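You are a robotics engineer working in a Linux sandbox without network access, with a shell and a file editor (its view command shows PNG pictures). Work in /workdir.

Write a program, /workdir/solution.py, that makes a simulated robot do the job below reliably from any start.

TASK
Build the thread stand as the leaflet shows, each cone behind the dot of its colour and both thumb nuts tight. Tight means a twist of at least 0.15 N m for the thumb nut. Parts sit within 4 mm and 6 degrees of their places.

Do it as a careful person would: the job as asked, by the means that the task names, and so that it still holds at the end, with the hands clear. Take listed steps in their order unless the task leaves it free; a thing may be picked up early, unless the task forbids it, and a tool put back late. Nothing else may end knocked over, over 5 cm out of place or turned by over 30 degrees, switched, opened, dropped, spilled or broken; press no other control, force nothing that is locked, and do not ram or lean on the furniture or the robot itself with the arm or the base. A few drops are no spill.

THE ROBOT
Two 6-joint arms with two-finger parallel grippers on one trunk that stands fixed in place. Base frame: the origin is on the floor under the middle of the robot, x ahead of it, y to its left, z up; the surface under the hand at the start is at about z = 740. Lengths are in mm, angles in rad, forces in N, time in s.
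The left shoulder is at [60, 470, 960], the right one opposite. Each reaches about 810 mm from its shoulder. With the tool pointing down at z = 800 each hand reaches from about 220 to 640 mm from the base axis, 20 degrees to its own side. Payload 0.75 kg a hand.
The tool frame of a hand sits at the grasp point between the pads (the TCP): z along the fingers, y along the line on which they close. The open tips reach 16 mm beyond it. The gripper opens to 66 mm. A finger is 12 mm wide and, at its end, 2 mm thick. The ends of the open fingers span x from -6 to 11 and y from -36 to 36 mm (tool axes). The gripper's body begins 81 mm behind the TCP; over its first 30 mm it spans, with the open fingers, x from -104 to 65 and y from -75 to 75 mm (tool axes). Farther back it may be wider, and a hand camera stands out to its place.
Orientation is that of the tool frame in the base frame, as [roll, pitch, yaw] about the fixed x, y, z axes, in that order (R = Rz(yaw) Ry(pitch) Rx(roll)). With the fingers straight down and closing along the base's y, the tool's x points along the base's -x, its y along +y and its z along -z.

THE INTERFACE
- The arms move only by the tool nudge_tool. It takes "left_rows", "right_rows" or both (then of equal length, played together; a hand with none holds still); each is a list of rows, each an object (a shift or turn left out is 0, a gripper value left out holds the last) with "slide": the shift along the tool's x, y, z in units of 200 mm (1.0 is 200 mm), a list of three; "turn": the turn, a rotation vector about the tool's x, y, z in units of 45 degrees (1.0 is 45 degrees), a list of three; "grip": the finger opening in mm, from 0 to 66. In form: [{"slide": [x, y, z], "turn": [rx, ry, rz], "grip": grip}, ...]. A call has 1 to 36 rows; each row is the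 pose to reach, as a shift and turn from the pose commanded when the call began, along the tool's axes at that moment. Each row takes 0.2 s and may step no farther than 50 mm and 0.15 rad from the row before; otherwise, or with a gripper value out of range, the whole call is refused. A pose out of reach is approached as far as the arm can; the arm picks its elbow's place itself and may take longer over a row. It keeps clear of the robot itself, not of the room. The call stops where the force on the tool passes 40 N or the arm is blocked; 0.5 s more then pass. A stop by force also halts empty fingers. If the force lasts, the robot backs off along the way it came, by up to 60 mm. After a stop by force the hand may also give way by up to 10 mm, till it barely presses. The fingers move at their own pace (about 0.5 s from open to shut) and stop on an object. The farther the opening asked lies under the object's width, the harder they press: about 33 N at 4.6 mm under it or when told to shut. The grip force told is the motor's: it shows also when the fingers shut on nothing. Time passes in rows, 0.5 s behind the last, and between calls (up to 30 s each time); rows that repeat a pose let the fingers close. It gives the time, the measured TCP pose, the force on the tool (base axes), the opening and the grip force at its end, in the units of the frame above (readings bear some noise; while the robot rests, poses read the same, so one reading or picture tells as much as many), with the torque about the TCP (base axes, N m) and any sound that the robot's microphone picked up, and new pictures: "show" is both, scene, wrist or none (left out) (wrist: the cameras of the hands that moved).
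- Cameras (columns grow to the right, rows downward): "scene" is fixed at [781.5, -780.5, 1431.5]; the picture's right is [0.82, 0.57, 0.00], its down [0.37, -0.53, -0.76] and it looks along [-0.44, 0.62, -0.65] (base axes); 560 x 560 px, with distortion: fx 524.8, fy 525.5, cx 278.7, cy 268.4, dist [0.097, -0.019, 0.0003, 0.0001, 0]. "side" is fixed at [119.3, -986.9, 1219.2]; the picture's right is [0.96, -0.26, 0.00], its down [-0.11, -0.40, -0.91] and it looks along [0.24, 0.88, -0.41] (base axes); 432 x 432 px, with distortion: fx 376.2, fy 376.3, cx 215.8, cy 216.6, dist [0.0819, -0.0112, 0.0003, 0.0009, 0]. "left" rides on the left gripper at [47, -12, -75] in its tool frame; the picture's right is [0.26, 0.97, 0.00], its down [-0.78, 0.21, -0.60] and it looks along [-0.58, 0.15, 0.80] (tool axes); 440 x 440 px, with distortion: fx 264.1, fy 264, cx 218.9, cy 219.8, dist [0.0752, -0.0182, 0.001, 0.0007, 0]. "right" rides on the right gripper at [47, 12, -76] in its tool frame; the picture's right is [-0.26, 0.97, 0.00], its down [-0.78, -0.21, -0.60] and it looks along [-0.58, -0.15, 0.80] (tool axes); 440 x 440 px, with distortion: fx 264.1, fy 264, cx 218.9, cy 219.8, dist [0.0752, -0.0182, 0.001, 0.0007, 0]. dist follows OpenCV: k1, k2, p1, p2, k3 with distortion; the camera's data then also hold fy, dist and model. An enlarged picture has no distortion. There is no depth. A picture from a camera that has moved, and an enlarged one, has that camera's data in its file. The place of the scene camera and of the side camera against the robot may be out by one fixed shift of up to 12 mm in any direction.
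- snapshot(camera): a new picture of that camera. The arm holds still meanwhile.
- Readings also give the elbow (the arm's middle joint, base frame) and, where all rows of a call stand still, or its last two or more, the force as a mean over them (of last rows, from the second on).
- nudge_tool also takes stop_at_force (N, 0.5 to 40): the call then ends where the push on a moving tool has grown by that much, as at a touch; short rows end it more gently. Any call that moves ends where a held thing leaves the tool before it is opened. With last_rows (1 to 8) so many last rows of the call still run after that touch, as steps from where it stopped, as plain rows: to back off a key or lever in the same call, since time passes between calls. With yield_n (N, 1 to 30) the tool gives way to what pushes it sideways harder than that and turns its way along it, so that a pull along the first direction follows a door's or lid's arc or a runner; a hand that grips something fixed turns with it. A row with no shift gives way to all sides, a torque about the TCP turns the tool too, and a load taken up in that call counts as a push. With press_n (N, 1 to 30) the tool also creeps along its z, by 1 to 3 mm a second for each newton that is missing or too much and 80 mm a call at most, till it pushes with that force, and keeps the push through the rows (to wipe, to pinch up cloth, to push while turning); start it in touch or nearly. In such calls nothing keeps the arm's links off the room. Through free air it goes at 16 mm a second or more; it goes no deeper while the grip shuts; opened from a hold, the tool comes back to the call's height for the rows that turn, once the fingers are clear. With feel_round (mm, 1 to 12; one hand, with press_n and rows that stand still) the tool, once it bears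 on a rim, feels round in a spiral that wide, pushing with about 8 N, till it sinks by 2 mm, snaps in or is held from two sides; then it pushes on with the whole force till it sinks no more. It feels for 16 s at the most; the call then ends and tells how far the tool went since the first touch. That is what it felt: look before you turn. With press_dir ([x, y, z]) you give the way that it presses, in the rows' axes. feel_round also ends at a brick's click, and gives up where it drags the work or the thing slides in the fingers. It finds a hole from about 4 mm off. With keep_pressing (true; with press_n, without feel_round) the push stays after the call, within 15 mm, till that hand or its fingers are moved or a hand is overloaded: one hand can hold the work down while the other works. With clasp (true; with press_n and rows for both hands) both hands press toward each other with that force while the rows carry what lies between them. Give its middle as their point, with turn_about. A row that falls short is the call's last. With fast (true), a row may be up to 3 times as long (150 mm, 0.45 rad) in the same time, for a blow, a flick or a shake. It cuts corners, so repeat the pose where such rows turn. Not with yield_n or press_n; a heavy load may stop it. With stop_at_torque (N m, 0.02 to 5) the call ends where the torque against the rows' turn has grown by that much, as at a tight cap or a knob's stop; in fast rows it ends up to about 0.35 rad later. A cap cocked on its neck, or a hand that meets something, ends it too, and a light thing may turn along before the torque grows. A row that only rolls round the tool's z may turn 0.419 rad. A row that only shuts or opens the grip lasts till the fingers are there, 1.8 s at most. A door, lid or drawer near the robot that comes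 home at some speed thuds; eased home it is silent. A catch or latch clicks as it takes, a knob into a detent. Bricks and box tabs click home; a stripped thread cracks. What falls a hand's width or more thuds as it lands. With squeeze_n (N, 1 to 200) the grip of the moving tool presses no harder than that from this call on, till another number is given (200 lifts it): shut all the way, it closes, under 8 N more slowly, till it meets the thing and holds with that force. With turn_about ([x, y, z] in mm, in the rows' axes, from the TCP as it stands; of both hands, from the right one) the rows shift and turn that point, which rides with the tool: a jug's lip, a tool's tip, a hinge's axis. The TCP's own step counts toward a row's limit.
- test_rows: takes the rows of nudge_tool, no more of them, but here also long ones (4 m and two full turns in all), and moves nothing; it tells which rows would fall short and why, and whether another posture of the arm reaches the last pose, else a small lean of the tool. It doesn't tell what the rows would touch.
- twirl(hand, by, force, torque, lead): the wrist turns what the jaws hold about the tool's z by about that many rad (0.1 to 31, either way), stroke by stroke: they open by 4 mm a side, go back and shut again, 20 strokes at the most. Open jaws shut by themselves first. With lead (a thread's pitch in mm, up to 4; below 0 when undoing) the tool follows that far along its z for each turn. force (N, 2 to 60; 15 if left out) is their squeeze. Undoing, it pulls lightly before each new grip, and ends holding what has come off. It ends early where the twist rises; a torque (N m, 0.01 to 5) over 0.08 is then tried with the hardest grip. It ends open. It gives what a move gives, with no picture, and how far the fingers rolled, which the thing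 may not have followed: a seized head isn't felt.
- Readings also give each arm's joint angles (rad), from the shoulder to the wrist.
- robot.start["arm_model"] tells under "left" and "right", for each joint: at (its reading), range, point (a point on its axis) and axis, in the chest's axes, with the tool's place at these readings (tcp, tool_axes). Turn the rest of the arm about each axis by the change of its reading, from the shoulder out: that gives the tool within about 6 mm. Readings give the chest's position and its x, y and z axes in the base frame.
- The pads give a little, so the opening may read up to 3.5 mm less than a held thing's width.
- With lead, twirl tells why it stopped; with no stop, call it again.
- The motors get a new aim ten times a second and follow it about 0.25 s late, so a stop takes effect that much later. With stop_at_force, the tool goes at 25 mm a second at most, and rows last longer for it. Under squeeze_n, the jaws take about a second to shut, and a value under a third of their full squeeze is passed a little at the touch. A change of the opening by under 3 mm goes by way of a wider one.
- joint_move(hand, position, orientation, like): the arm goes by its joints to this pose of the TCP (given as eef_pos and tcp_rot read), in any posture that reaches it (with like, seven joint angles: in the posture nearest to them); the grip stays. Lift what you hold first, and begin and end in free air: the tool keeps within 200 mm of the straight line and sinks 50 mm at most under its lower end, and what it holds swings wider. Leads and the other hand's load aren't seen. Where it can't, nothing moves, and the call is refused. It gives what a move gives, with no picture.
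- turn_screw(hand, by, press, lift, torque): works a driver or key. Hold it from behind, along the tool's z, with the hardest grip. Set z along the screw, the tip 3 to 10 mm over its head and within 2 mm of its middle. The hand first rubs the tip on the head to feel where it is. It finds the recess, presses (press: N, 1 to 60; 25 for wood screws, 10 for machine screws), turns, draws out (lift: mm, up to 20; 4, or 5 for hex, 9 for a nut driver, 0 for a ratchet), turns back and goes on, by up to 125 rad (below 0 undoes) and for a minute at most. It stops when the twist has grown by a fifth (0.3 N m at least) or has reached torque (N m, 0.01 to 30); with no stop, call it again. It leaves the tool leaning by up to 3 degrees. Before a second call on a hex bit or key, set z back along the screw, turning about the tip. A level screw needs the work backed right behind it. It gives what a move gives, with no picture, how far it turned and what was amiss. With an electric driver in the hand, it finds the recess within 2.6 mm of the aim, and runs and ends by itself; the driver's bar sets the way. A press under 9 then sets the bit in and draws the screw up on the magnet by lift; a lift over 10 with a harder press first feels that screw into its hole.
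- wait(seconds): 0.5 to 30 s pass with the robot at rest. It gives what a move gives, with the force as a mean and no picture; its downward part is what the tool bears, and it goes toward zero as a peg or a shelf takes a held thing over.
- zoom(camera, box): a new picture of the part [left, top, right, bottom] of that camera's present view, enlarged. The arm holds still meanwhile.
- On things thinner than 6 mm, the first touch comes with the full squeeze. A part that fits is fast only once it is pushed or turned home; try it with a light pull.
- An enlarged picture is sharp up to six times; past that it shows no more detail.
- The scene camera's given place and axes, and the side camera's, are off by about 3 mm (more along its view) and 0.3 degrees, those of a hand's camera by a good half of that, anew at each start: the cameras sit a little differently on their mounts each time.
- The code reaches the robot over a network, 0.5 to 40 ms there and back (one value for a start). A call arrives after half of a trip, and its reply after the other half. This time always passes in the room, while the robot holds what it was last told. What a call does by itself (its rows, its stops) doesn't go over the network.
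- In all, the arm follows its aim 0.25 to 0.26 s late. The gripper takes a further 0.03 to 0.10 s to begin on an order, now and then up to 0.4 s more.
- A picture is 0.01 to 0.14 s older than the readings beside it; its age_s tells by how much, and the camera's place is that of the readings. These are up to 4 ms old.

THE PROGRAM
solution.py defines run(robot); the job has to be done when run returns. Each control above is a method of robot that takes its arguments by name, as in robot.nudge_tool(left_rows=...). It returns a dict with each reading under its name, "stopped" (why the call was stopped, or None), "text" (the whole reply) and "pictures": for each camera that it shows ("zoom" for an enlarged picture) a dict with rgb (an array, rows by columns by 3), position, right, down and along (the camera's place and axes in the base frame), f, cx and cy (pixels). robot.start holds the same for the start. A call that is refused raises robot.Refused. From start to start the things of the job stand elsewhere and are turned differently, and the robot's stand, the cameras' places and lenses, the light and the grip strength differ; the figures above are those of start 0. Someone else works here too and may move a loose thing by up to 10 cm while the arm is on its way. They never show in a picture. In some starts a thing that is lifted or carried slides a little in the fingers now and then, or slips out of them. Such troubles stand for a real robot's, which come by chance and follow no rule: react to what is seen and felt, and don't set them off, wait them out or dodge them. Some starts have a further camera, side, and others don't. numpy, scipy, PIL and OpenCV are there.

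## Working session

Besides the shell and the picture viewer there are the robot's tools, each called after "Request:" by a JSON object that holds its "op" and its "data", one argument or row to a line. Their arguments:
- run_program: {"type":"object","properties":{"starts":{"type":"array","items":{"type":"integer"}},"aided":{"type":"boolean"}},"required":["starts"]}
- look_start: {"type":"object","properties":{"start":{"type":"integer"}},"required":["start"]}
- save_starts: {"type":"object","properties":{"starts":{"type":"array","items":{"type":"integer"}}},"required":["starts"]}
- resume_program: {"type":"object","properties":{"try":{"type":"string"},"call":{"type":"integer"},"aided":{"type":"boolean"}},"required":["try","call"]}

Start 0 reads:
t: 0.0
left_eef_pos: [316.2, 158.9, 1079.8]
left_tcp_rot: [3.129, -0.008, 3.14]
left_wrist_force: [0.2, -0.3, -0.6]
left_torque: [-0.01, -0.03, -0.01]
left_finger_gap: 65.9
left_grip_force: 0.0
left_joint angles: [0.883, 0.164, 0.0, 1.295, -0.002, 1.696, 0.88]
left_elbow: [129.0, 387.0, 1246.0]
right_eef_pos: [329.8, -124.9, 1042.4]
right_tcp_rot: [-3.131, -0.009, -3.136]
right_wrist_force: [-1.0, -0.5, -0.5]
right_torque: [-0.01, -0.02, 0.0]
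right_finger_gap: 65.9
right_grip_force: 0.0
right_joint angles: [0.906, 0.283, 0.0, 1.251, 0.002, 1.621, 0.901]
right_elbow: [147.1, -359.1, 1230.9]
chest position: [0.2, 0.0, 960.1]
chest axes: [[1.0, -0.0002, 0.0], [0.0002, 1.0, 0.0], [0.0, 0.0, 1.0]]
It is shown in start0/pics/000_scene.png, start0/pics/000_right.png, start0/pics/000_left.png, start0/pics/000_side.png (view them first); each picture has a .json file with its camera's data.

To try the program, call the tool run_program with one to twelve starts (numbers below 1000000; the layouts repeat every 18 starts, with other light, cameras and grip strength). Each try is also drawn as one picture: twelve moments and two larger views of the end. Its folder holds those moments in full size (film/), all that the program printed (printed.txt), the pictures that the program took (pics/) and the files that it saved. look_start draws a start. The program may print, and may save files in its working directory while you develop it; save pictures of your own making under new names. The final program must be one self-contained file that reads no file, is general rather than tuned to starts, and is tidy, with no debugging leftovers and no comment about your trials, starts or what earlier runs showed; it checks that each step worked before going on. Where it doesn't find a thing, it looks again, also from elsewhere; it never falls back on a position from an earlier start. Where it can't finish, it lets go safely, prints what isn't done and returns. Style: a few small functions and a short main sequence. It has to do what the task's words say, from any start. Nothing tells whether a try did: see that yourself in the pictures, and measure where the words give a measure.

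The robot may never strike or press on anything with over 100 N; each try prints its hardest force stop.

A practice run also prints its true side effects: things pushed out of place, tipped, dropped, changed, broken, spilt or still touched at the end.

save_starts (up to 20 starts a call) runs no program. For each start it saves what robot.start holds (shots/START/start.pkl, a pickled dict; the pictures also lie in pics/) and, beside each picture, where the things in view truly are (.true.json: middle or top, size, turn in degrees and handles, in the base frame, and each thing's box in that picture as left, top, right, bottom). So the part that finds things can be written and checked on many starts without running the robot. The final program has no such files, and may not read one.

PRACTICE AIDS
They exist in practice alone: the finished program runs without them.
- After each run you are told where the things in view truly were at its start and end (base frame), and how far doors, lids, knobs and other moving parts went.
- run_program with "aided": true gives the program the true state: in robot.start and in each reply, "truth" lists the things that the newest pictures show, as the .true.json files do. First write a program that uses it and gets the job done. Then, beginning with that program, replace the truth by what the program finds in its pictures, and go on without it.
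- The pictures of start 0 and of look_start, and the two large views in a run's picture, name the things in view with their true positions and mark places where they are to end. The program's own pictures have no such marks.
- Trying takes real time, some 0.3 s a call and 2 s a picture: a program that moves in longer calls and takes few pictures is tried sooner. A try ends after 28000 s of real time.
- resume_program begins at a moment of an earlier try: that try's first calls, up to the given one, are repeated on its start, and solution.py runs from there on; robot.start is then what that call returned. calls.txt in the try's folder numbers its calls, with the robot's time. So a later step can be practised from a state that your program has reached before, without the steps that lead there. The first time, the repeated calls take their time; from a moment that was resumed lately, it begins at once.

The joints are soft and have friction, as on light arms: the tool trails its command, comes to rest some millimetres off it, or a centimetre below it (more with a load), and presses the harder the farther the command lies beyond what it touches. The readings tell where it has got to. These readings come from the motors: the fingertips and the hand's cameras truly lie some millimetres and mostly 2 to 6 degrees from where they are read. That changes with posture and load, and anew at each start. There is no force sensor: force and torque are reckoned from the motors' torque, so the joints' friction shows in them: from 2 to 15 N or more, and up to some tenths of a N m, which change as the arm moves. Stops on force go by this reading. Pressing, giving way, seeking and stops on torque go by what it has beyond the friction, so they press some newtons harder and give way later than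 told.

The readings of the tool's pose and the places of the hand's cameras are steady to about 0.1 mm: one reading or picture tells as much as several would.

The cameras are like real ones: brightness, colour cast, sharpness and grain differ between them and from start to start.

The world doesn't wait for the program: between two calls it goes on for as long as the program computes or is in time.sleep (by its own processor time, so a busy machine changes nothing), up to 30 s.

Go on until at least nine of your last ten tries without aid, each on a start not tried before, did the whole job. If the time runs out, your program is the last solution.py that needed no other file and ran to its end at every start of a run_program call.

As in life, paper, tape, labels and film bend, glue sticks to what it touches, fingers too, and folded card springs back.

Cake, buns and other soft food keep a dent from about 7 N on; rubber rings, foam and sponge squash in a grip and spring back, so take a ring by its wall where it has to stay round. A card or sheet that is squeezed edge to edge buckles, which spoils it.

```bash
cd /workdir; ls -laR . | head -50; for f in start0/pics/*.json; do echo $f; cat $f; echo; done; nproc; free -g; python3 -c "import cv2, numpy, scipy; print(cv2.__version__, numpy.__version__, scipy.__version__)"
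```

```text
.:
total 16
drwxr-xr-x  4 agent agent 4096 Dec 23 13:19 .
drwxr-xr-x 22 root  root  4096 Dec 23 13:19 ..
drwxr-xr-x  2 agent agent 4096 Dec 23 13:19 pics
drwxr-xr-x  3 agent agent 4096 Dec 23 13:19 start0

./pics:
total 8
drwxr-xr-x 2 agent agent 4096 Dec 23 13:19 .
drwxr-xr-x 4 agent agent 4096 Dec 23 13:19 ..

./start0:
total 12
drwxr-xr-x 3 agent agent 4096 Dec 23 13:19 .
drwxr-xr-x 4 agent agent 4096 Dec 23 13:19 ..
drwxr-xr-x 2 agent agent 4096 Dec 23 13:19 pics

./start0/pics:
total 1336
drwxr-xr-x 2 agent agent   4096 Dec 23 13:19 .
drwxr-xr-x 3 agent agent   4096 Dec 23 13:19 ..
-rw-r--r-- 1 agent agent    272 Jan  1  1970 000_left.json
-rw-r--r-- 1 agent agent 289308 Jan  1  1970 000_left.png
-rw-r--r-- 1 agent agent    275 Jan  1  1970 000_right.json
-rw-r--r-- 1 agent agent 307896 Jan  1  1970 000_right.png
-rw-r--r-- 1 agent agent    271 Jan  1  1970 000_scene.json
-rw-r--r-- 1 agent agent 515301 Jan  1  1970 000_scene.png
-rw-r--r-- 1 agent agent    275 Jan  1  1970 000_side.json
-rw-r--r-- 1 agent agent 222853 Jan  1  1970 000_side.png
start0/pics/000_left.json
{"position": [269.9, 145.9, 1154.4], "right": [-0.2525, 0.9675, 0.0157], "down": [0.7812, 0.1942, 0.5933], "along": [0.571, 0.1621, -0.8048], "f": 264.1, "cx": 218.9, "cy": 219.8, "fy": 264.0, "dist": [0.0752, -0.0182, 0.001, 0.0007, 0], "model": "radial", "age_s": 0.046}
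start0/pics/000_right.json
{"position": [283.8, -112.1, 1118.4], "right": [0.2521, 0.9677, -0.0102], "down": [0.7817, -0.1973, 0.5916], "along": [0.5705, -0.1571, -0.8061], "f": 264.1, "cx": 218.9, "cy": 219.8, "fy": 264.0, "dist": [0.0752, -0.0182, 0.001, 0.0007, 0], "model": "radial", "age_s": 0.05}
start0/pics/000_scene.json
{"position": [781.5, -780.5, 1431.5], "right": [0.8184, 0.5747, 0.0], "down": [0.3727, -0.5307, -0.7612], "along": [-0.4375, 0.623, -0.6485], "f": 524.8, "cx": 278.7, "cy": 268.4, "fy": 525.5, "dist": [0.097, -0.019, 0.0003, 0.0001, 0], "model": "radial", "age_s": 0.107}
start0/pics/000_side.json
{"position": [119.3, -986.9, 1219.2], "right": [0.9647, -0.2633, 0.0], "down": [-0.1084, -0.3973, -0.9112], "along": [0.2399, 0.8791, -0.4119], "f": 376.2, "cx": 215.8, "cy": 216.6, "fy": 376.3, "dist": [0.0819, -0.0112, 0.0003, 0.0009, 0], "model": "radial", "age_s": 0.075}
2
               total        used        free      shared  buff/cache   available
Mem:               3           0           3           0           0           3
Swap:              0           0           0
4.12.0 2.3.5 1.16.1
```

View /workdir/start0/pics/000_scene.png

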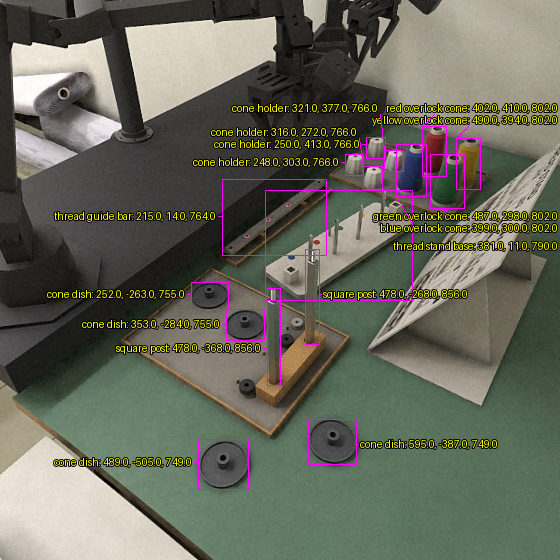

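View /workdir/start0/pics/000_right.png

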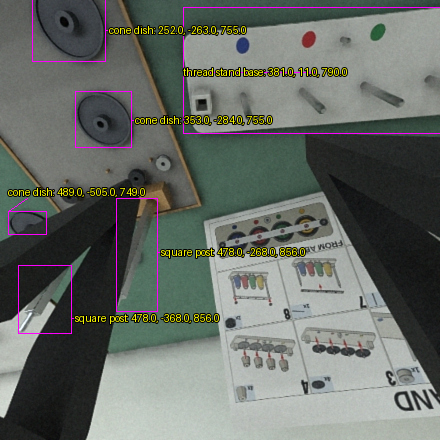

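View /workdir/start0/pics/000_left.png

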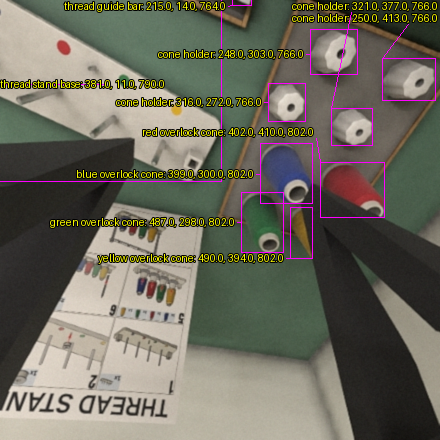

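View /workdir/start0/pics/000_side.png

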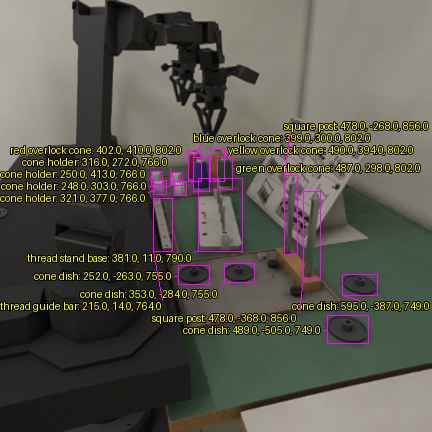

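Request:
{"op": "save_starts", "data": {
  "starts": [0,1,2,3,4,5,6,7,8,9,10,11,12,13,14,15,16,17]
}}

```text
shots/0: start.pkl, pics/000_scene.true.json, pics/000_right.true.json, pics/000_left.true.json, pics/000_side.true.json
shots/1: start.pkl, pics/000_scene.true.json, pics/000_right.true.json, pics/000_left.true.json, pics/000_side.true.json
shots/2: start.pkl, pics/000_scene.true.json, pics/000_right.true.json, pics/000_left.true.json, pics/000_side.true.json
shots/3: start.pkl, pics/000_scene.true.json, pics/000_right.true.json, pics/000_left.true.json, pics/000_side.true.json
shots/4: start.pkl, pics/000_scene.true.json, pics/000_right.true.json, pics/000_left.true.json, pics/000_side.true.json
shots/5: start.pkl, pics/000_scene.true.json, pics/000_right.true.json, pics/000_left.true.json, pics/000_side.true.json
shots/6: start.pkl, pics/000_scene.true.json, pics/000_right.true.json, pics/000_left.true.json, pics/000_side.true.json
shots/7: start.pkl, pics/000_scene.true.json, pics/000_right.true.json, pics/000_left.true.json, pics/000_side.true.json
shots/8: start.pkl, pics/000_scene.true.json, pics/000_right.true.json, pics/000_left.true.json, pics/000_side.true.json
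shots/9: start.pkl, pics/000_scene.true.json, pics/000_right.true.json, pics/000_left.true.json, pics/000_side.true.json
shots/10: start.pkl, pics/000_scene.true.json, pics/000_right.true.json, pics/000_left.true.json, pics/000_side.true.json
shots/11: start.pkl, pics/000_scene.true.json, pics/000_right.true.json, pics/000_left.true.json, pics/000_side.true.json
shots/12: start.pkl, pics/000_scene.true.json, pics/000_right.true.json, pics/000_left.true.json, pics/000_side.true.json
shots/13: start.pkl, pics/000_scene.true.json, pics/000_right.true.json, pics/000_left.true.json, pics/000_side.true.json
shots/14: start.pkl, pics/000_scene.true.json, pics/000_right.true.json, pics/000_left.true.json, pics/000_side.true.json
shots/15: start.pkl, pics/000_scene.true.json, pics/000_right.true.json, pics/000_left.true.json, pics/000_side.true.json
shots/16: start.pkl, pics/000_scene.true.json, pics/000_right.true.json, pics/000_left.true.json, pics/000_side.true.json
shots/17: start.pkl, pics/000_scene.true.json, pics/000_right.true.json, pics/000_left.true.json, pics/000_side.true.json
```

```bash
cd /workdir; ls shots/0 shots/0/pics; cat shots/0/pics/*scene.true.json; python3 -c "
import pickle
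d=pickle.load(open('shots/0/start.pkl','rb'))
for k,v in d.items():
    if k!='pictures': print(k,':',v)
for k,v in d['pictures'].items(): print(k,{a:(b if a!='rgb' else b.shape) for a,b in v.items()})
"
```

```text
shots/0:
pics
start.pkl

shots/0/pics:
000_left.json
000_left.png
000_left.true.json
000_right.json
000_right.png
000_right.true.json
000_scene.json
000_scene.png
000_scene.true.json
000_side.json
000_side.png
000_side.true.json
{"time_s": 0.0, "things": [{"name": "thread stand base", "centre": [381.0, 11.0, 790.0], "size": [354.0, 110.0, 101.0], "yaw": -102.0, "tilt": 0, "foot_top_z": [740.0, 841.0], "box": [265, 190, 412, 300]}, {"name": "cone dish", "centre": [489.0, -505.0, 749.0], "size": [69.0, 69.0, 18.0], "yaw": 79.0, "tilt": 0, "foot_top_z": [740.0, 758.0], "box": [198, 439, 248, 489]}, {"name": "cone holder", "centre": [248.0, 303.0, 766.0], "size": [46.0, 46.0, 40.0], "yaw": -91.0, "tilt": 0, "foot_top_z": [746.0, 786.0], "box": [345, 154, 363, 175]}, {"name": "yellow overlock cone", "centre": [490.0, 394.0, 802.0], "size": [59.0, 59.0, 112.0], "yaw": -112.0, "tilt": 0, "foot_top_z": [746.0, 858.0], "box": [456, 138, 480, 189]}, {"name": "cone dish", "centre": [252.0, -263.0, 755.0], "size": [69.0, 69.0, 18.0], "yaw": -90.0, "tilt": 0, "foot_top_z": [746.0, 764.0], "box": [191, 282, 228, 309]}, {"name": "cone holder", "centre": [250.0, 413.0, 766.0], "size": [46.0, 46.0, 40.0], "yaw": -91.0, "tilt": 0, "foot_top_z": [746.0, 786.0], "box": [366, 137, 385, 158]}, {"name": "green overlock cone", "centre": [487.0, 298.0, 802.0], "size": [59.0, 59.0, 112.0], "yaw": -91.0, "tilt": 0, "foot_top_z": [746.0, 858.0], "box": [430, 154, 464, 208]}, {"name": "cone dish", "centre": [353.0, -284.0, 755.0], "size": [69.0, 69.0, 18.0], "yaw": 41.0, "tilt": 0, "foot_top_z":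 [746.0, 764.0], "box": [226, 309, 264, 340]}, {"name": "cone holder", "centre": [316.0, 272.0, 766.0], "size": [46.0, 46.0, 40.0], "yaw": 66.0, "tilt": 0, "foot_top_z": [746.0, 786.0], "box": [363, 166, 382, 189]}, {"name": "red overlock cone", "centre": [402.0, 410.0, 802.0], "size": [59.0, 59.0, 112.0], "yaw": -91.0, "tilt": 0, "foot_top_z": [746.0, 858.0], "box": [422, 126, 446, 176]}, {"name": "cone dish", "centre": [595.0, -387.0, 749.0], "size": [69.0, 69.0, 18.0], "yaw": -104.0, "tilt": 0, "foot_top_z": [740.0, 758.0], "box": [308, 419, 356, 464]}, {"name": "cone holder", "centre": [321.0, 377.0, 766.0], "size": [46.0, 46.0, 40.0], "yaw": 168.0, "tilt": 0, "foot_top_z": [746.0, 786.0], "box": [384, 150, 403, 171]}, {"name": "blue overlock cone", "centre": [399.0, 300.0, 802.0], "size": [59.0, 59.0, 112.0], "yaw": -91.0, "tilt": 0, "foot_top_z": [746.0, 858.0], "box": [396, 144, 426, 196]}, {"name": "thread guide bar", "centre": [215.0, 14.0, 764.0], "size": [344.0, 22.0, 8.0], "yaw": -92.0, "tilt": 0, "foot_top_z": [760.0, 768.0], "box": [222, 179, 326, 255]}, {"name": "square post", "centre": [478.0, -268.0, 856.0], "size": [12.0, 12.0, 220.0], "yaw": -90.0, "tilt": 0, "foot_top_z": [746.0, 966.0], "box": [305, 249, 319, 344]}, {"name": "square post", "centre": [478.0, -368.0, 856.0], "size": [12.0, 12.0, 220.0], "yaw": -90.0, "tilt": 0, "foot_top_z": [746.0, 966.0], "box": [267, 288, 280, 385]}]}stopped : None
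text : t: 0.0
left_eef_pos: [316.2, 158.9, 1079.8]
left_tcp_rot: [3.129, -0.008, 3.14]
left_wrist_force: [0.2, -0.3, -0.6]
left_torque: [-0.01, -0.03, -0.01]
left_finger_gap: 65.9
left_grip_force: 0.0
left_joint angles: [0.883, 0.164, 0.0, 1.295, -0.002, 1.696, 0.88]
left_elbow: [129.0, 387.0, 1246.0]
right_eef_pos: [329.8, -124.9, 1042.4]
right_tcp_rot: [-3.131, -0.009, -3.136]
right_wrist_force: [-1.0, -0.5, -0.5]
right_torque: [-0.01, -0.02, 0.0]
right_finger_gap: 65.9
right_grip_force: 0.0
right_joint angles: [0.906, 0.283, 0.0, 1.251, 0.002, 1.621, 0.901]
right_elbow: [147.1, -359.1, 1230.9]
chest position: [0.2, 0.0, 960.1]
chest axes: [[1.0, -0.0002, 0.0], [0.0002, 1.0, 0.0], [0.0, 0.0, 1.0]]
t : 0.0
left_eef_pos : [316.2, 158.9, 1079.8]
left_tcp_rot : [3.129, -0.008, 3.14]
left_wrist_force : [0.2, -0.3, -0.6]
left_torque : [-0.01, -0.03, -0.01]
left_finger_gap : 65.9
left_grip_force : 0.0
left_joint angles : [0.883, 0.164, 0.0, 1.295, -0.002, 1.696, 0.88]
left_elbow : [129.0, 387.0, 1246.0]
right_eef_pos : [329.8, -124.9, 1042.4]
right_tcp_rot : [-3.131, -0.009, -3.136]
right_wrist_force : [-1.0, -0.5, -0.5]
right_torque : [-0.01, -0.02, 0.0]
right_finger_gap : 65.9
right_grip_force : 0.0
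right_joint angles : [0.906, 0.283, 0.0, 1.251, 0.002, 1.621, 0.901]
right_elbow : [147.1, -359.1, 1230.9]
chest position : [0.2, 0.0, 960.1]
chest axes : [[1.0, -0.0002, 0.0], [0.0002, 1.0, 0.0], [0.0, 0.0, 1.0]]
arm_model : {'left': {'at': [0.88279, 0.16441, 0.0, 1.29573, -0.00105, 1.69698, 0.88], 'range': [[-3.05433, 3.05433], [-1.81514, 1.22173], [0.0, 0.0], [0.03491, 3.10669], [-3.05433, 3.05433], [-1.8326, 2.19911], [-3.05433, 3.05433]], 'point': [[60.0, 470.0, -48.0], [60.0, 470.0, 0.0], [60.0, 470.0, 0.0], [128.5, 386.7, 286.2], [254.7, 233.1, 308.3], [317.8, 156.4, 319.4], [316.9, 157.7, 214.6]], 'axis': [[0.0, 0.0, -1.0], [0.7725, 0.635, 0.0], [0.0, 0.0, 0.0], [0.7725, 0.635, 0.0], [-0.6312, 0.7677, -0.1105], [0.7724, 0.6351, 0.001], [0.0091, -0.0126, 0.9999]], 'slides': [False, False, False, False, False, False, False], 'tcp': [316.1, 158.9, 119.6], 'tool_axes': [[-1.0, 0.0017, 0.0083], [0.0018, 0.9999, 0.0126], [-0.0083, 0.0126, -0.9999]]}, 'right': {'at': [0.9067, 0.28327, 0.0, 1.25053, 0.00192, 1.62159, 0.90042], 'range': [[-3.05433, 3.05433], [-1.81514, 1.22173], [0.0, 0.0], [0.03491, 3.10669], [-3.05433, 3.05433], [-1.8326, 2.19911], [-3.05433, 3.05433]], 'point': [[60.0, -470.0, -48.1], [60.0, -470.0, 0.0], [60.0, -470.0, 0.0], [146.9, -358.9, 271.4], [270.1, -201.6, 278.8], [331.7, -122.9, 282.5], [330.7, -123.9, 177.7]], 'axis': [[0.0, 0.0, 1.0], [-0.7874, 0.6164, 0.0], [0.0, 0.0, 0.0], [-0.7874, 0.6164, 0.0], [0.616, 0.7869, 0.0369], [-0.7875, 0.6164, 0.0019], [-0.0101, -0.0098, -0.9999]], 'slides': [False, False, False, False, False, False, False], 'tcp': [329.8, -124.8, 82.7], 'tool_axes': [[-0.9999, -0.0054, 0.0093], [-0.0055, 0.9999, -0.0097], [-0.0093, -0.0098, -0.9999]]}}
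scene {'position': array([ 781.5, -780.5, 1431.5]), 'right': array([0.8184, 0.5747, 0.    ]), 'down': array([ 0.3727, -0.5307, -0.7612]), 'along': array([-0.4375,  0.623 , -0.6485]), 'f': 524.8, 'cx': 278.7, 'cy': 268.4, 'fy': 525.5, 'dist': array([ 0.097 , -0.019 ,  0.0003,  0.0001,  0.    ]), 'model': 'radial', 'age_s': 0.107, 'rgb': (560, 560, 3)}
right {'position': array([ 283.8, -112.1, 1118.4]), 'right': array([ 0.2521,  0.9677, -0.0102]), 'down': array([ 0.7817, -0.1973,  0.5916]), 'along': array([ 0.5705, -0.1571, -0.8061]), 'f': 264.1, 'cx': 218.9, 'cy': 219.8, 'fy': 264.0, 'dist': array([ 0.0752, -0.0182,  0.001 ,  0.0007,  0.    ]), 'model': 'radial', 'age_s': 0.05, 'rgb': (440, 440, 3)}
left {'position': array([ 269.9,  145.9, 1154.4]), 'right': array([-0.2525,  0.9675,  0.0157]), 'down': array([0.7812, 0.1942, 0.5933]), 'along': array([ 0.571 ,  0.1621, -0.8048]), 'f': 264.1, 'cx': 218.9, 'cy': 219.8, 'fy': 264.0, 'dist': array([ 0.0752, -0.0182,  0.001 ,  0.0007,  0.    ]), 'model': 'radial', 'age_s': 0.046, 'rgb': (440, 440, 3)}
side {'position': array([ 119.3, -986.9, 1219.2]), 'right': array([ 0.9647, -0.2633,  0.    ]), 'down': array([-0.1084, -0.3973, -0.9112]), 'along': array([ 0.2399,  0.8791, -0.4119]), 'f': 376.2, 'cx': 215.8, 'cy': 216.6, 'fy': 376.3, 'dist': array([ 0.0819, -0.0112,  0.0003,  0.0009,  0.    ]), 'model': 'radial', 'age_s': 0.075, 'rgb': (432, 432, 3)}
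```

```bash
cd /workdir; mkdir -p tmp; cat > tmp/mont.py <<'E'
import sys
from PIL import Image, ImageDraw
def mont(files,out,cols=3,size=None,labels=None):
    ims=[Image.open(f).convert('RGB') if isinstance(f,str) else Image.fromarray(f) for f in files]
    if size: ims=[i.resize((size,int(size*i.size[1]/i.size[0])),Image.LANCZOS) for i in ims]
    w=max(i.size[0] for i in ims);h=max(i.size[1] for i in ims)
    rows=(len(ims)+cols-1)//cols
    M=Image.new('RGB',(w*cols,h*rows))
    for k,i in enumerate(ims):
        M.paste(i,((k%cols)*w,(k//cols)*h))
        t=labels[k] if labels else (files[k].split('/')[-1] if isinstance(files[k],str) else str(k))
        ImageDraw.Draw(M).text(((k%cols)*w+3,(k//cols)*h+3),str(t),fill=(255,255,0))
    M.save(out)
if __name__=='__main__':
    mont(sys.argv[4:],sys.argv[1],int(sys.argv[2]),int(sys.argv[3]) or None)
E
python3 tmp/mont.py tmp/a.png 3 0 shots/{0,1,2,3,4,5,6,7,8}/pics/000_scene.png; python3 tmp/mont.py tmp/b.png 3 0 shots/{9,10,11,12,13,14,15,16,17}/pics/000_scene.png
python3 - <<'E'
import json,glob
for s in range(18):
    T={}
    for f in glob.glob(f'shots/{s}/pics/*.true.json'):
        for t in json.load(open(f))['things']:
            T[(t['name'],tuple(t['centre']))]=t
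    print(s,json.load(open(f'shots/{s}/pics/000_scene.json'))['position'],' '.join(f"{n.replace('overlock cone','').replace('thread ','').replace('cone ','').replace('square ','').replace('stand ','').replace('guide ','').strip()}({c[0]:.0f},{c[1]:.0f}"+(f",y{t['yaw']:.0f})" if 'thread' in n or 'post' in n else ')') for (n,c),t in sorted(T.items())))
E
```

```text
0 [781.5, -780.5, 1431.5] blue(399,300) dish(252,-263) dish(353,-284) dish(489,-505) dish(595,-387) holder(248,303) holder(250,413) holder(316,272) holder(321,377) green(487,298) red(402,410) post(478,-368,y-90) post(478,-268,y-90) bar(215,14,y-92) base(381,11,y-102) yellow(490,394)
1 [359.1, -841.2, 1425.1] blue(440,333) dish(302,-213) dish(394,-446) dish(399,-323) dish(737,-328) holder(308,316) holder(317,424) holder(642,333) holder(647,412) green(528,333) red(440,443) post(528,-318,y-90) post(528,-218,y-90) bar(257,64,y-93) base(450,66,y-103) yellow(532,462)
2 [94.4, 505.8, 1753.3] blue(440,333) dish(308,-458) dish(323,-241) dish(425,-317) dish(640,-380) holder(288,333) holder(360,443) holder(444,548) holder(638,348) green(528,333) red(440,443) post(528,-318,y-90) post(528,-218,y-90) bar(278,52,y-94) base(452,58,y-96) yellow(528,443)
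3 [716.7, -777.2, 1901.9] blue(450,350) dish(302,-323) dish(302,-213) dish(388,-220) dish(399,-323) holder(294,453) holder(298,344) holder(362,437) holder(372,313) green(538,353) red(445,460) post(528,-318,y-90) post(528,-218,y-90) bar(261,72,y-96) base(445,44,y-91) yellow(533,452)
4 [446.8, -757.8, 1505.8] blue(437,304) dish(302,-323) dish(302,-213) dish(399,-323) dish(624,-320) holder(311,304) holder(394,535) holder(498,592) holder(652,398) green(528,333) red(440,443) post(528,-318,y-90) post(528,-218,y-90) bar(298,64,y-96) base(438,75,y-90) yellow(528,443)
5 [696.6, -787.8, 1437.5] blue(440,333) dish(302,-323) dish(369,-447) dish(470,-337) dish(702,-265) holder(288,443) holder(329,336) holder(360,443) holder(362,543) green(528,333) red(440,443) post(528,-318,y-90) post(528,-218,y-90) bar(278,49,y-97) base(462,57,y-87) yellow(528,443)
6 [160.6, -584.6, 1707.2] blue(441,348) dish(302,-323) dish(302,-213) dish(399,-213) dish(450,-305) holder(289,341) holder(316,413) holder(376,549) holder(651,348) green(529,353) red(441,433) post(528,-318,y-90) post(528,-218,y-90) bar(250,79,y-88) base(459,60,y-90) yellow(524,463)
7 [624.6, -479.3, 1734.9] blue(440,384) dish(302,-273) dish(346,-425) dish(399,-163) dish(711,-213) holder(288,388) holder(291,498) holder(360,386) holder(464,578) green(528,381) red(443,494) post(528,-268,y-90) post(528,-168,y-90) bar(284,98,y-89) base(449,119,y-91) yellow(531,491)
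8 [658.5, -652.2, 1699.2] blue(497,285) dish(352,-373) dish(454,-254) dish(470,-357) dish(783,-420) holder(345,283) holder(394,424) holder(417,283) holder(695,263) green(585,286) red(479,417) post(578,-368,y-90) post(578,-268,y-90) bar(324,-1,y-84) base(470,2,y-95) yellow(584,396)
9 [730.0, -742.5, 1541.0] blue(390,283) dish(252,-263) dish(316,-381) dish(349,-263) dish(609,-438) holder(238,283) holder(316,395) holder(400,486) holder(576,364) green(478,283) red(390,393) post(478,-368,y-90) post(478,-268,y-90) bar(229,20,y-87) base(375,3,y99) yellow(478,393)
10 [449.2, -1079.8, 1656.2] blue(435,375) dish(302,-273) dish(399,-273) dish(400,-139) dish(424,-412) holder(281,483) holder(327,356) holder(360,448) holder(430,602) green(530,362) red(433,485) post(528,-268,y-90) post(528,-168,y-90) bar(278,107,y-94) base(459,110,y-90) yellow(521,486)
11 [722.5, -1015.1, 1637.0] blue(397,339) dish(252,-213) dish(345,-314) dish(349,-213) dish(589,-248) holder(245,340) holder(246,450) holder(317,340) holder(436,545) green(485,338) red(398,449) post(478,-318,y-90) post(478,-218,y-90) bar(255,56,y-95) base(388,56,y-95) yellow(486,448)
12 [-486.6, -799.5, 1563.8] blue(446,347) dish(302,-213) dish(321,-333) dish(363,-462) dish(423,-315) holder(294,352) holder(297,462) holder(366,350) holder(369,459) green(534,344) red(449,457) post(528,-318,y-90) post(528,-218,y-90) bar(263,82,y-97) base(431,76,y-90) yellow(537,431)
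13 [721.3, -671.9, 1518.6] blue(390,333) dish(252,-213) dish(317,-306) dish(331,-442) dish(645,-197) holder(238,333) holder(308,329) holder(318,592) holder(570,450) green(486,350) red(387,470) post(478,-318,y-90) post(478,-218,y-90) bar(282,53,y-90) base(388,68,y-91) yellow(478,443)
14 [777.2, -816.1, 1877.4] blue(384,429) dish(252,-373) dish(252,-263) dish(357,-323) dish(684,-297) holder(256,293) holder(312,185) holder(336,499) holder(374,350) green(395,517) red(259,450) post(478,-368,y-90) post(478,-268,y-90) bar(237,29,y-89) base(409,10,y-90) yellow(286,531)
15 [153.8, 575.0, 1692.1] blue(392,378) dish(308,-260) dish(353,-142) dish(423,-426) dish(627,-207) holder(240,379) holder(240,489) holder(312,378) holder(312,488) green(478,396) red(392,488) post(478,-268,y-90) post(478,-168,y-90) bar(235,109,y-97) base(408,108,y84) yellow(480,487)
16 [773.2, -768.7, 1458.9] blue(401,270) dish(252,-263) dish(349,-373) dish(349,-263) dish(398,-529) holder(263,528) holder(318,337) holder(390,492) holder(586,392) green(489,271) red(400,380) post(478,-368,y-90) post(478,-268,y-90) bar(235,10,y-84) base(411,8,y-93) yellow(478,368)
17 [-242.6, -603.9, 1935.8] blue(440,383) dish(302,-273) dish(302,-163) dish(456,-413) dish(685,-267) holder(288,383) holder(348,498) holder(357,405) holder(446,630) green(528,383) red(427,483) post(528,-268,y-90) post(528,-168,y-90) bar(274,119,y-86) base(447,116,y-106) yellow(528,493)
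```

View /workdir/tmp/a.png

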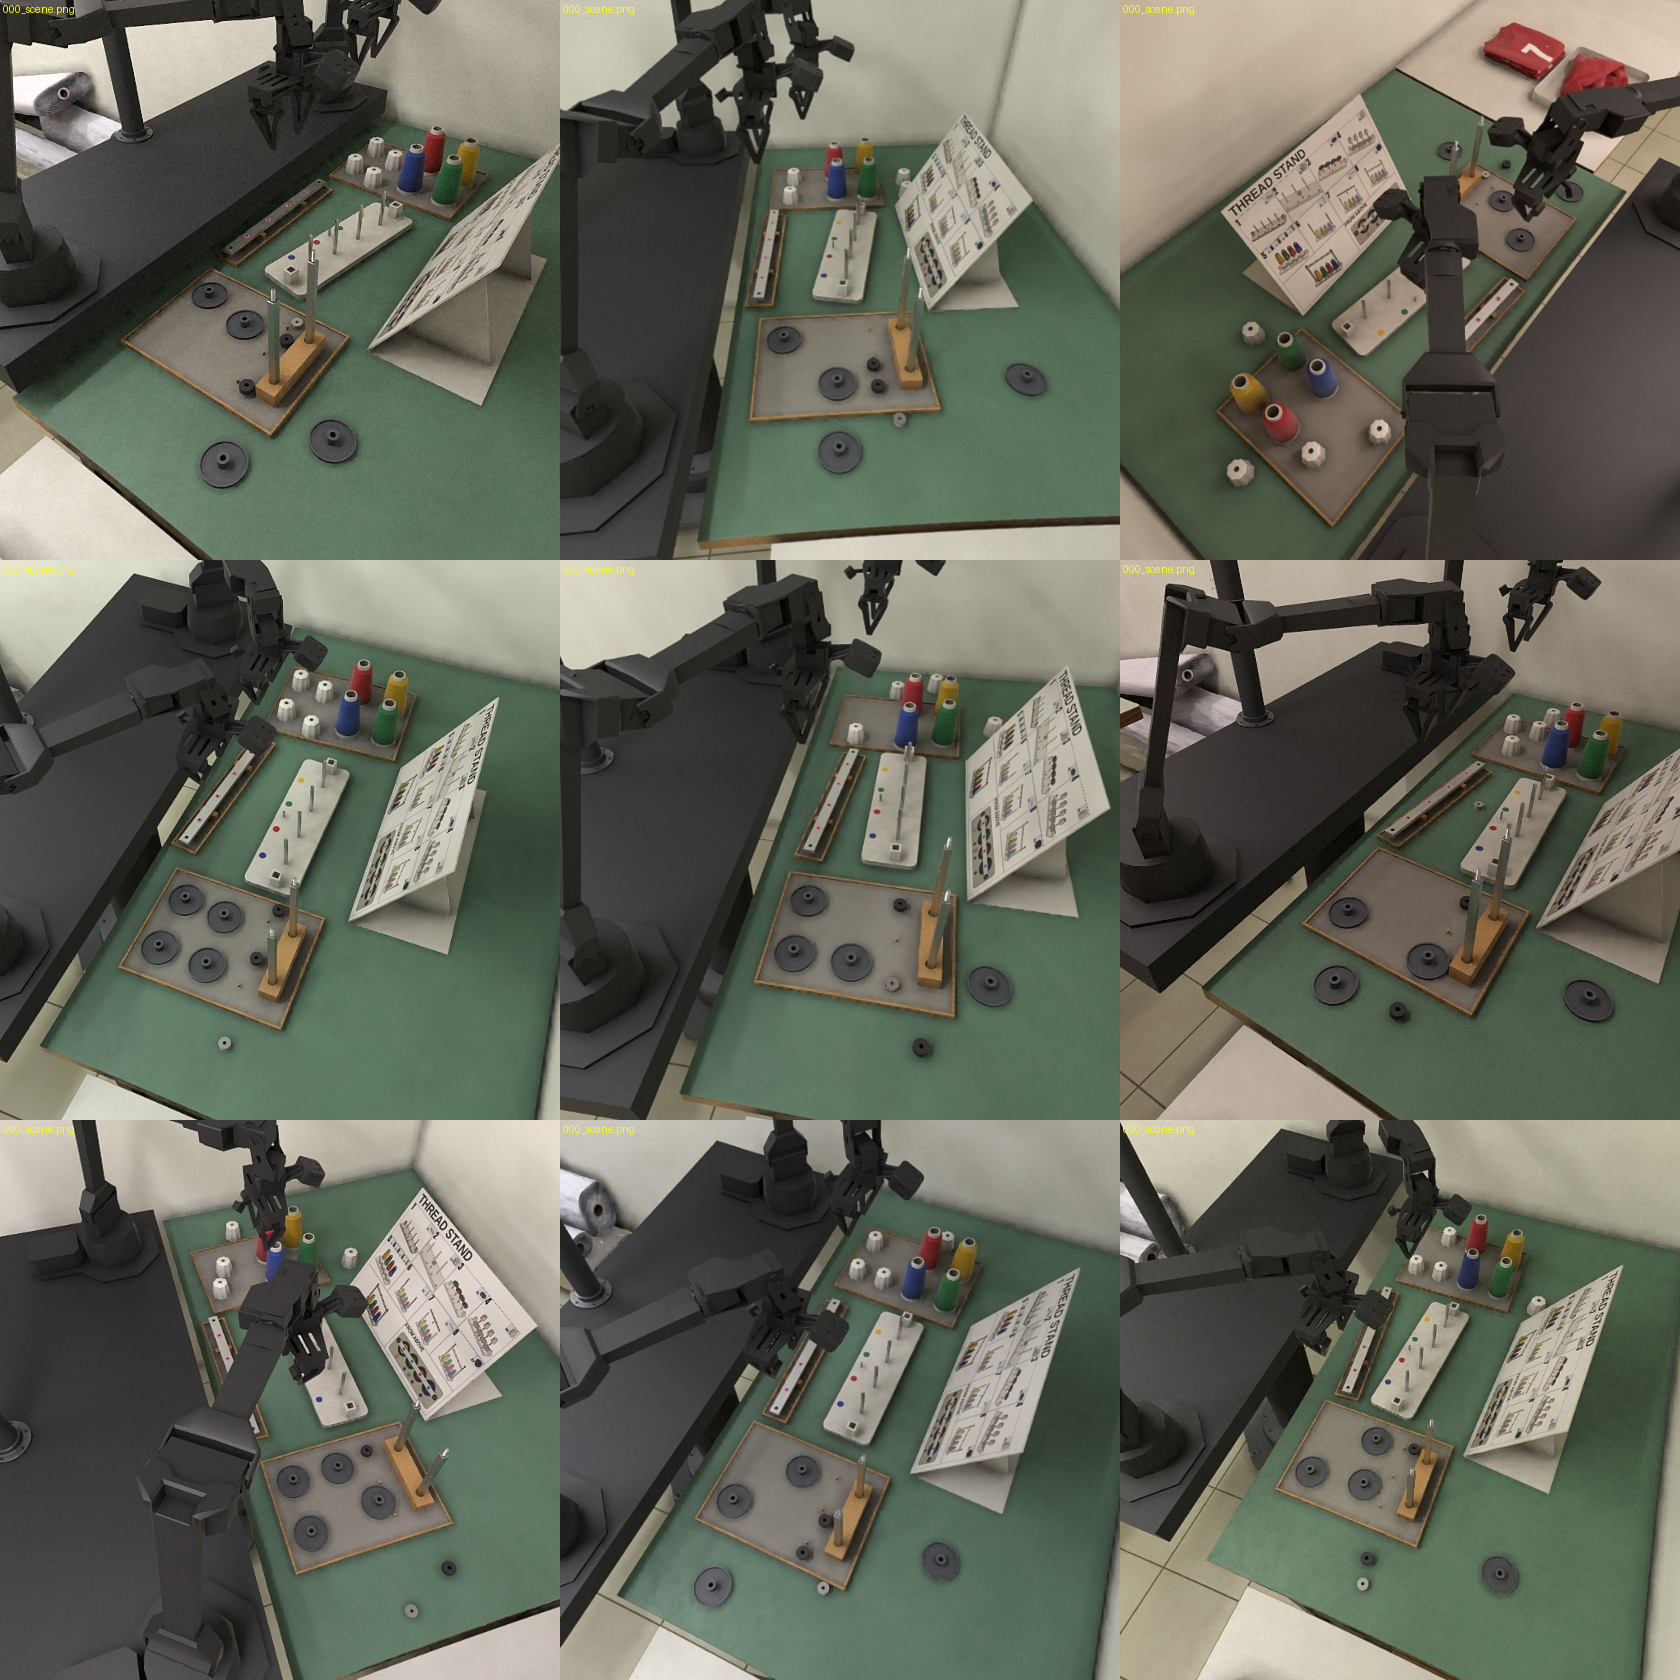

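View /workdir/tmp/b.png

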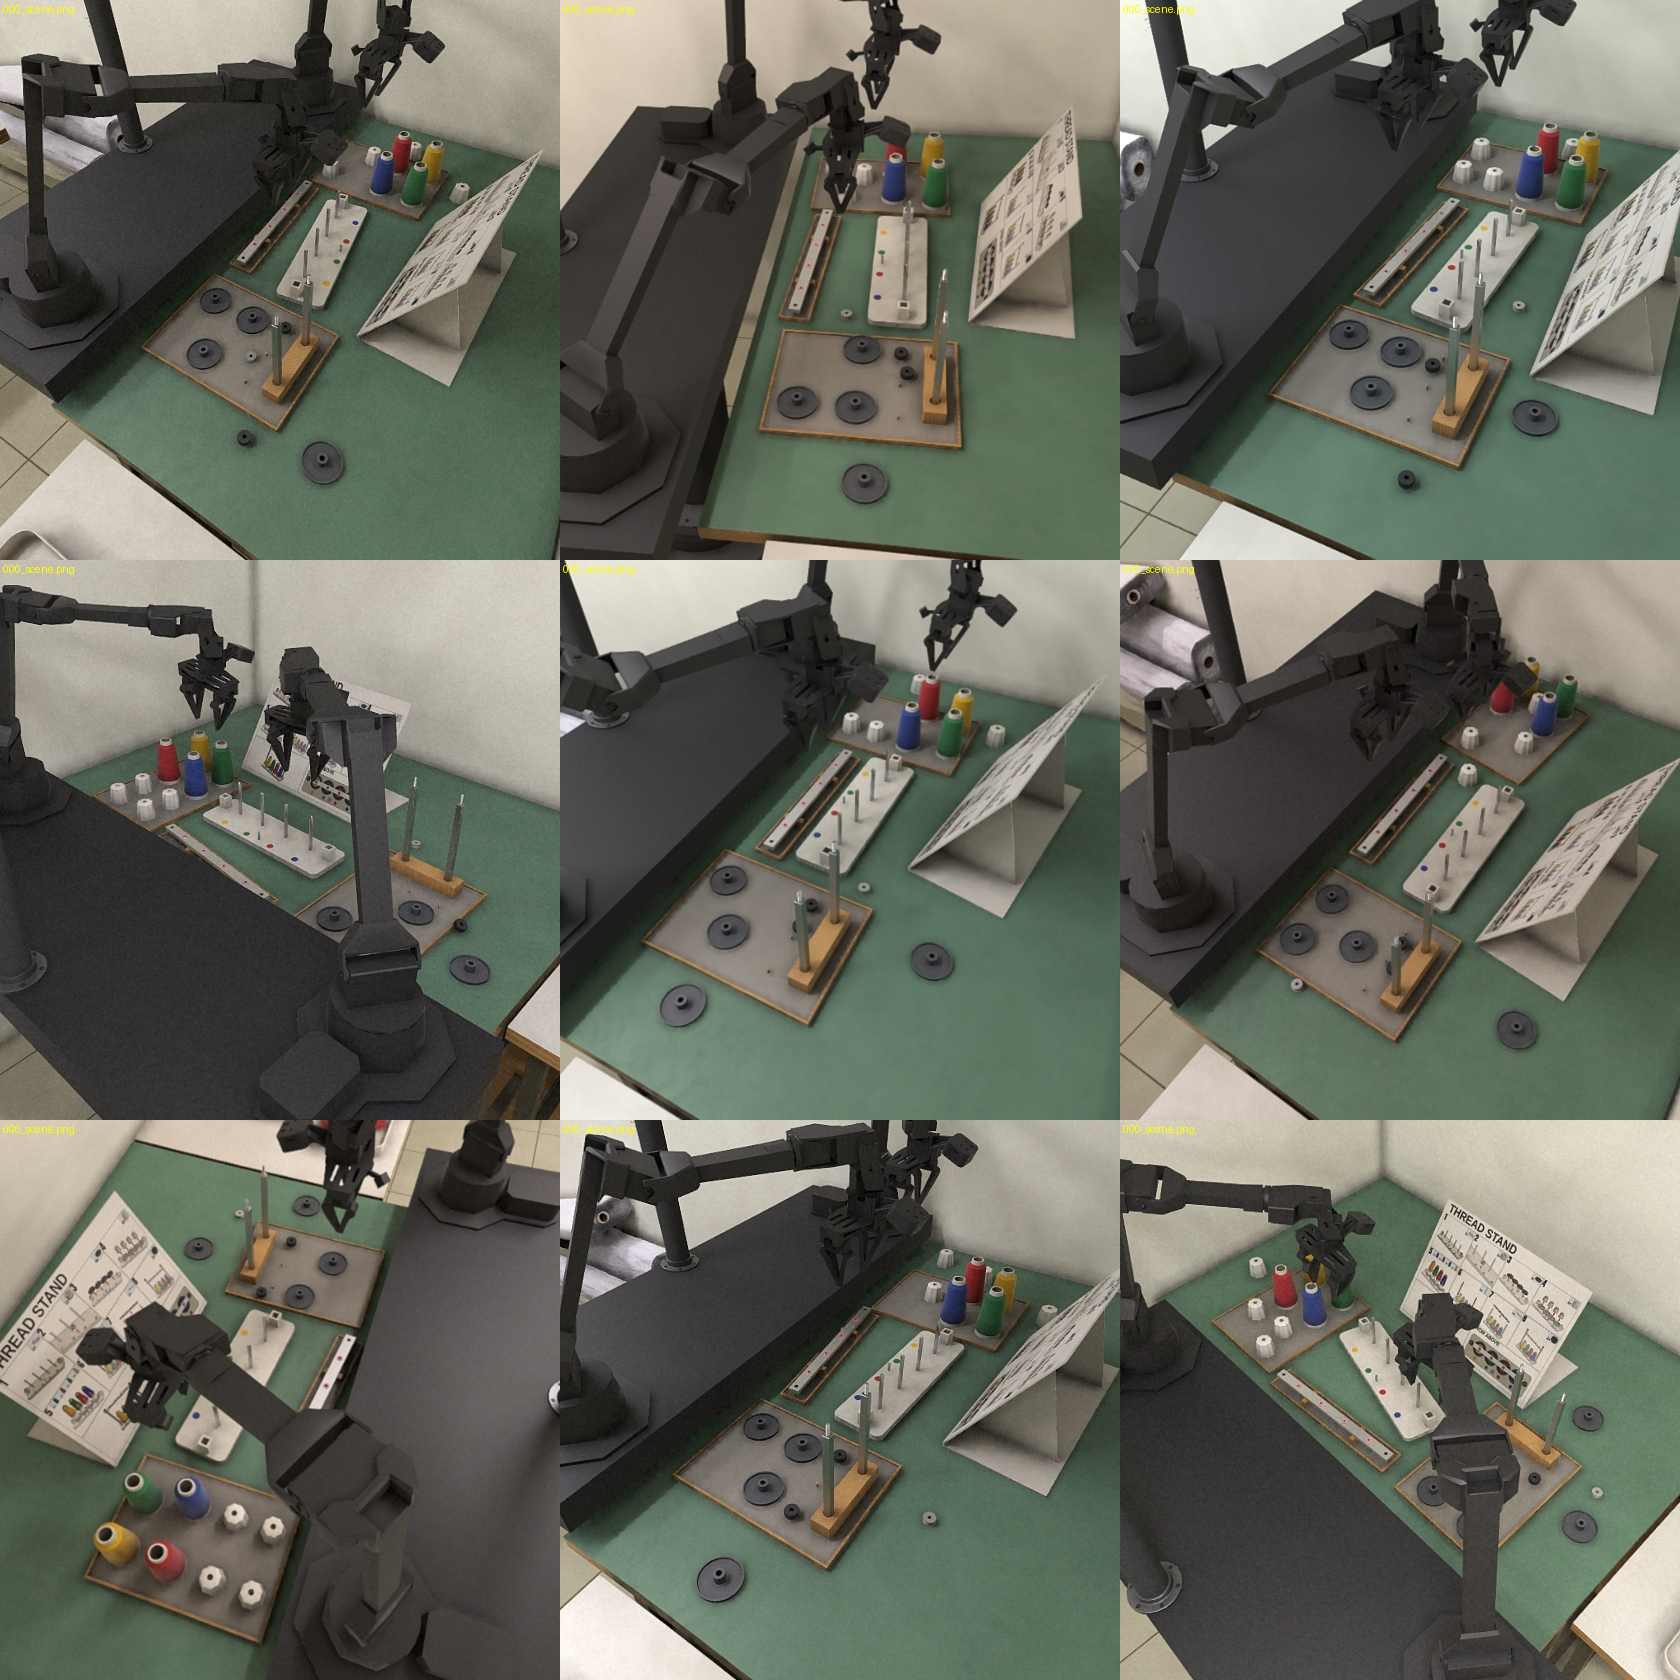

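```bash
cd /workdir; cat > solution.py <<'E'
import numpy as np
def run(robot):
    print([a for a in dir(robot) if not a.startswith('_')])
    for box in ([95,85,325,315],[100,160,200,260],[150,120,250,220],[190,90,290,190],[130,210,230,310],[190,170,290,270],[200,270,310,380],[320,100,440,220],[320,265,410,355],[90,310,290,510]):
        r=robot.zoom(camera='scene',box=box)
        print({k:(v if k!='rgb' else v.shape) for k,v in r['pictures']['zoom'].items()})
    print(r['text'], r.keys())
E
```

```text
(no output)
```

Request:
{"op": "run_program", "data": {
  "starts": [2],
  "aided": true
}}

```text
start 2: the program ran to its end; ended at 0 s after 10 calls; force stops 0; side effects: none; picture: runs/002_start2/film.png
truly, at the start (base frame, mm): thread stand base middle [452.0, 58.0, 790.0], turned -96.0 degrees; cone dish middle [308.0, -458.0, 749.0], turned 45.0 degrees; cone holder middle [288.0, 333.0, 766.0], turned -90.0 degrees; yellow overlock cone middle [528.0, 443.0, 802.0], turned -90.0 degrees; cone dish middle [640.0, -380.0, 749.0], turned -147.0 degrees; cone holder middle [444.0, 548.0, 760.0], turned 133.0 degrees; green overlock cone middle [528.0, 333.0, 802.0], turned -90.0 degrees; cone dish middle [425.0, -317.0, 755.0], turned 111.0 degrees; cone holder middle [638.0, 348.0, 760.0], turned -1.0 degrees; red overlock cone middle [440.0, 443.0, 802.0], turned -90.0 degrees; cone dish middle [323.0, -241.0, 755.0], turned 87.0 degrees; cone holder middle [360.0, 443.0, 766.0], turned -90.0 degrees; blue overlock cone middle [440.0, 333.0, 802.0], turned -90.0 degrees; thread guide bar middle [278.0, 52.0, 764.0], turned -94.0 degrees; square post middle [528.0, -218.0, 856.0], turned -90.0 degrees; square post middle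 [528.0, -318.0, 856.0], turned -90.0 degrees
truly, at the end (base frame, mm): thread stand base middle [452.0, 58.0, 790.0], turned -96.0 degrees; cone dish middle [308.0, -458.0, 749.0], turned 45.0 degrees; cone holder middle [288.0, 333.0, 766.0], turned -90.0 degrees; yellow overlock cone middle [528.0, 443.0, 802.0], turned -90.0 degrees; cone dish middle [640.0, -380.0, 749.0], turned -147.0 degrees; cone holder middle [444.0, 548.0, 760.0], turned 133.0 degrees; green overlock cone middle [528.0, 333.0, 802.0], turned -90.0 degrees; cone dish middle [425.0, -317.0, 755.0], turned 111.0 degrees; cone holder middle [638.0, 348.0, 760.0], turned -1.0 degrees; red overlock cone middle [440.0, 443.0, 802.0], turned -90.0 degrees; cone dish middle [323.0, -241.0, 755.0], turned 87.0 degrees; cone holder middle [360.0, 443.0, 766.0], turned -90.0 degrees; blue overlock cone middle [440.0, 333.0, 802.0], turned -90.0 degrees; thread guide bar middle [278.0, 52.0, 764.0], turned -94.0 degrees; square post middle [528.0, -218.0, 856.0], turned -90.0 degrees; square post middle [528.0, -318.0, 856.0], turned -90.0 degrees
 'age_s': 0.092, 'rgb': (560, 560, 3)}
{'position': array([  94.4,  505.8, 1753.3]), 'right': array([-0.7729, -0.6345,  0.    ]), 'down': array([-0.537 ,  0.6542, -0.5326]), 'along': array([ 0.3379, -0.4116, -0.8464]), 'f': 2799.0, 'cx': 999.1, 'cy': 606.7, 'age_s': 0.045, 'rgb': (560, 560, 3)}
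{'position': array([  94.4,  505.8, 1753.3]), 'right': array([-0.7729, -0.6345,  0.    ]), 'down': array([-0.537 ,  0.6542, -0.5326]), 'along': array([ 0.3379, -0.4116, -0.8464]), 'f': 2796.7, 'cx': 720.6, 'cy': 829.7, 'age_s': 0.075, 'rgb': (560, 560, 3)}
{'position': array([  94.4,  505.8, 1753.3]), 'right': array([-0.7729, -0.6345,  0.    ]), 'down': array([-0.537 ,  0.6542, -0.5326]), 'along': array([ 0.3379, -0.4116, -0.8464]), 'f': 2790.0, 'cx': 496.5, 'cy': 994.3, 'age_s': 0.095, 'rgb': (560, 560, 3)}
{'position': array([  94.4,  505.8, 1753.3]), 'right': array([-0.7729, -0.6345,  0.    ]), 'down': array([-0.537 ,  0.6542, -0.5326]), 'along': array([ 0.3379, -0.4116, -0.8464]), 'f': 2787.7, 'cx': 831.1, 'cy': 326.9, 'age_s': 0.049, 'rgb': (560, 560, 3)}
{'position': array([  94.4,  505.8, 1753.3]), 'right': array([-0.7729, -0.6345,  0.    ]), 'down': array([-0.537 ,  0.6542, -0.5326]), 'along': array([ 0.3379, -0.4116, -0.8464]), 'f': 2785.4, 'cx': 496.7, 'cy': 550.4, 'age_s': 0.079, 'rgb': (560, 560, 3)}
{'position': array([  94.4,  505.8, 1753.3]), 'right': array([-0.7729, -0.6345,  0.    ]), 'down': array([-0.537 ,  0.6542, -0.5326]), 'along': array([ 0.3379, -0.4116, -0.8464]), 'f': 2528.4, 'cx': 400.3, 'cy': -6.9, 'age_s': 0.089, 'rgb': (560, 560, 3)}
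{'position': array([  94.4,  505.8, 1753.3]), 'right': array([-0.7729, -0.6345,  0.    ]), 'down': array([-0.537 ,  0.6542, -0.5326]), 'along': array([ 0.3379, -0.4116, -0.8464]), 'f': 2339.8, 'cx': -193.0, 'cy': 785.2, 'age_s': 0.043, 'rgb': (560, 560, 3)}
{'position': array([  94.4,  505.8, 1753.3]), 'right': array([-0.7729, -0.6345,  0.    ]), 'down': array([-0.537 ,  0.6542, -0.5326]), 'along': array([ 0.3379, -0.4116, -0.8464]), 'f': 3100.8, 'cx': -256.5, 'cy': 21.1, 'age_s': 0.073, 'rgb': (560, 560, 3)}
{'position': array([  94.4,  505.8, 1753.3]), 'right': array([-0.7729, -0.6345,  0.    ]), 'down': array([-0.537 ,  0.6542, -0.5326]), 'along': array([ 0.3379, -0.4116, -0.8464]), 'f': 1406.9, 'cx': 527.9, 'cy': -113.2, 'age_s': 0.093, 'rgb': (560, 560, 3)}
2.84 times; it has an f, cx and cy of its own dict_keys(['stopped', 'text', '2.84 times; it has an f, cx and cy of its own', 'truth', 'pictures'])
```

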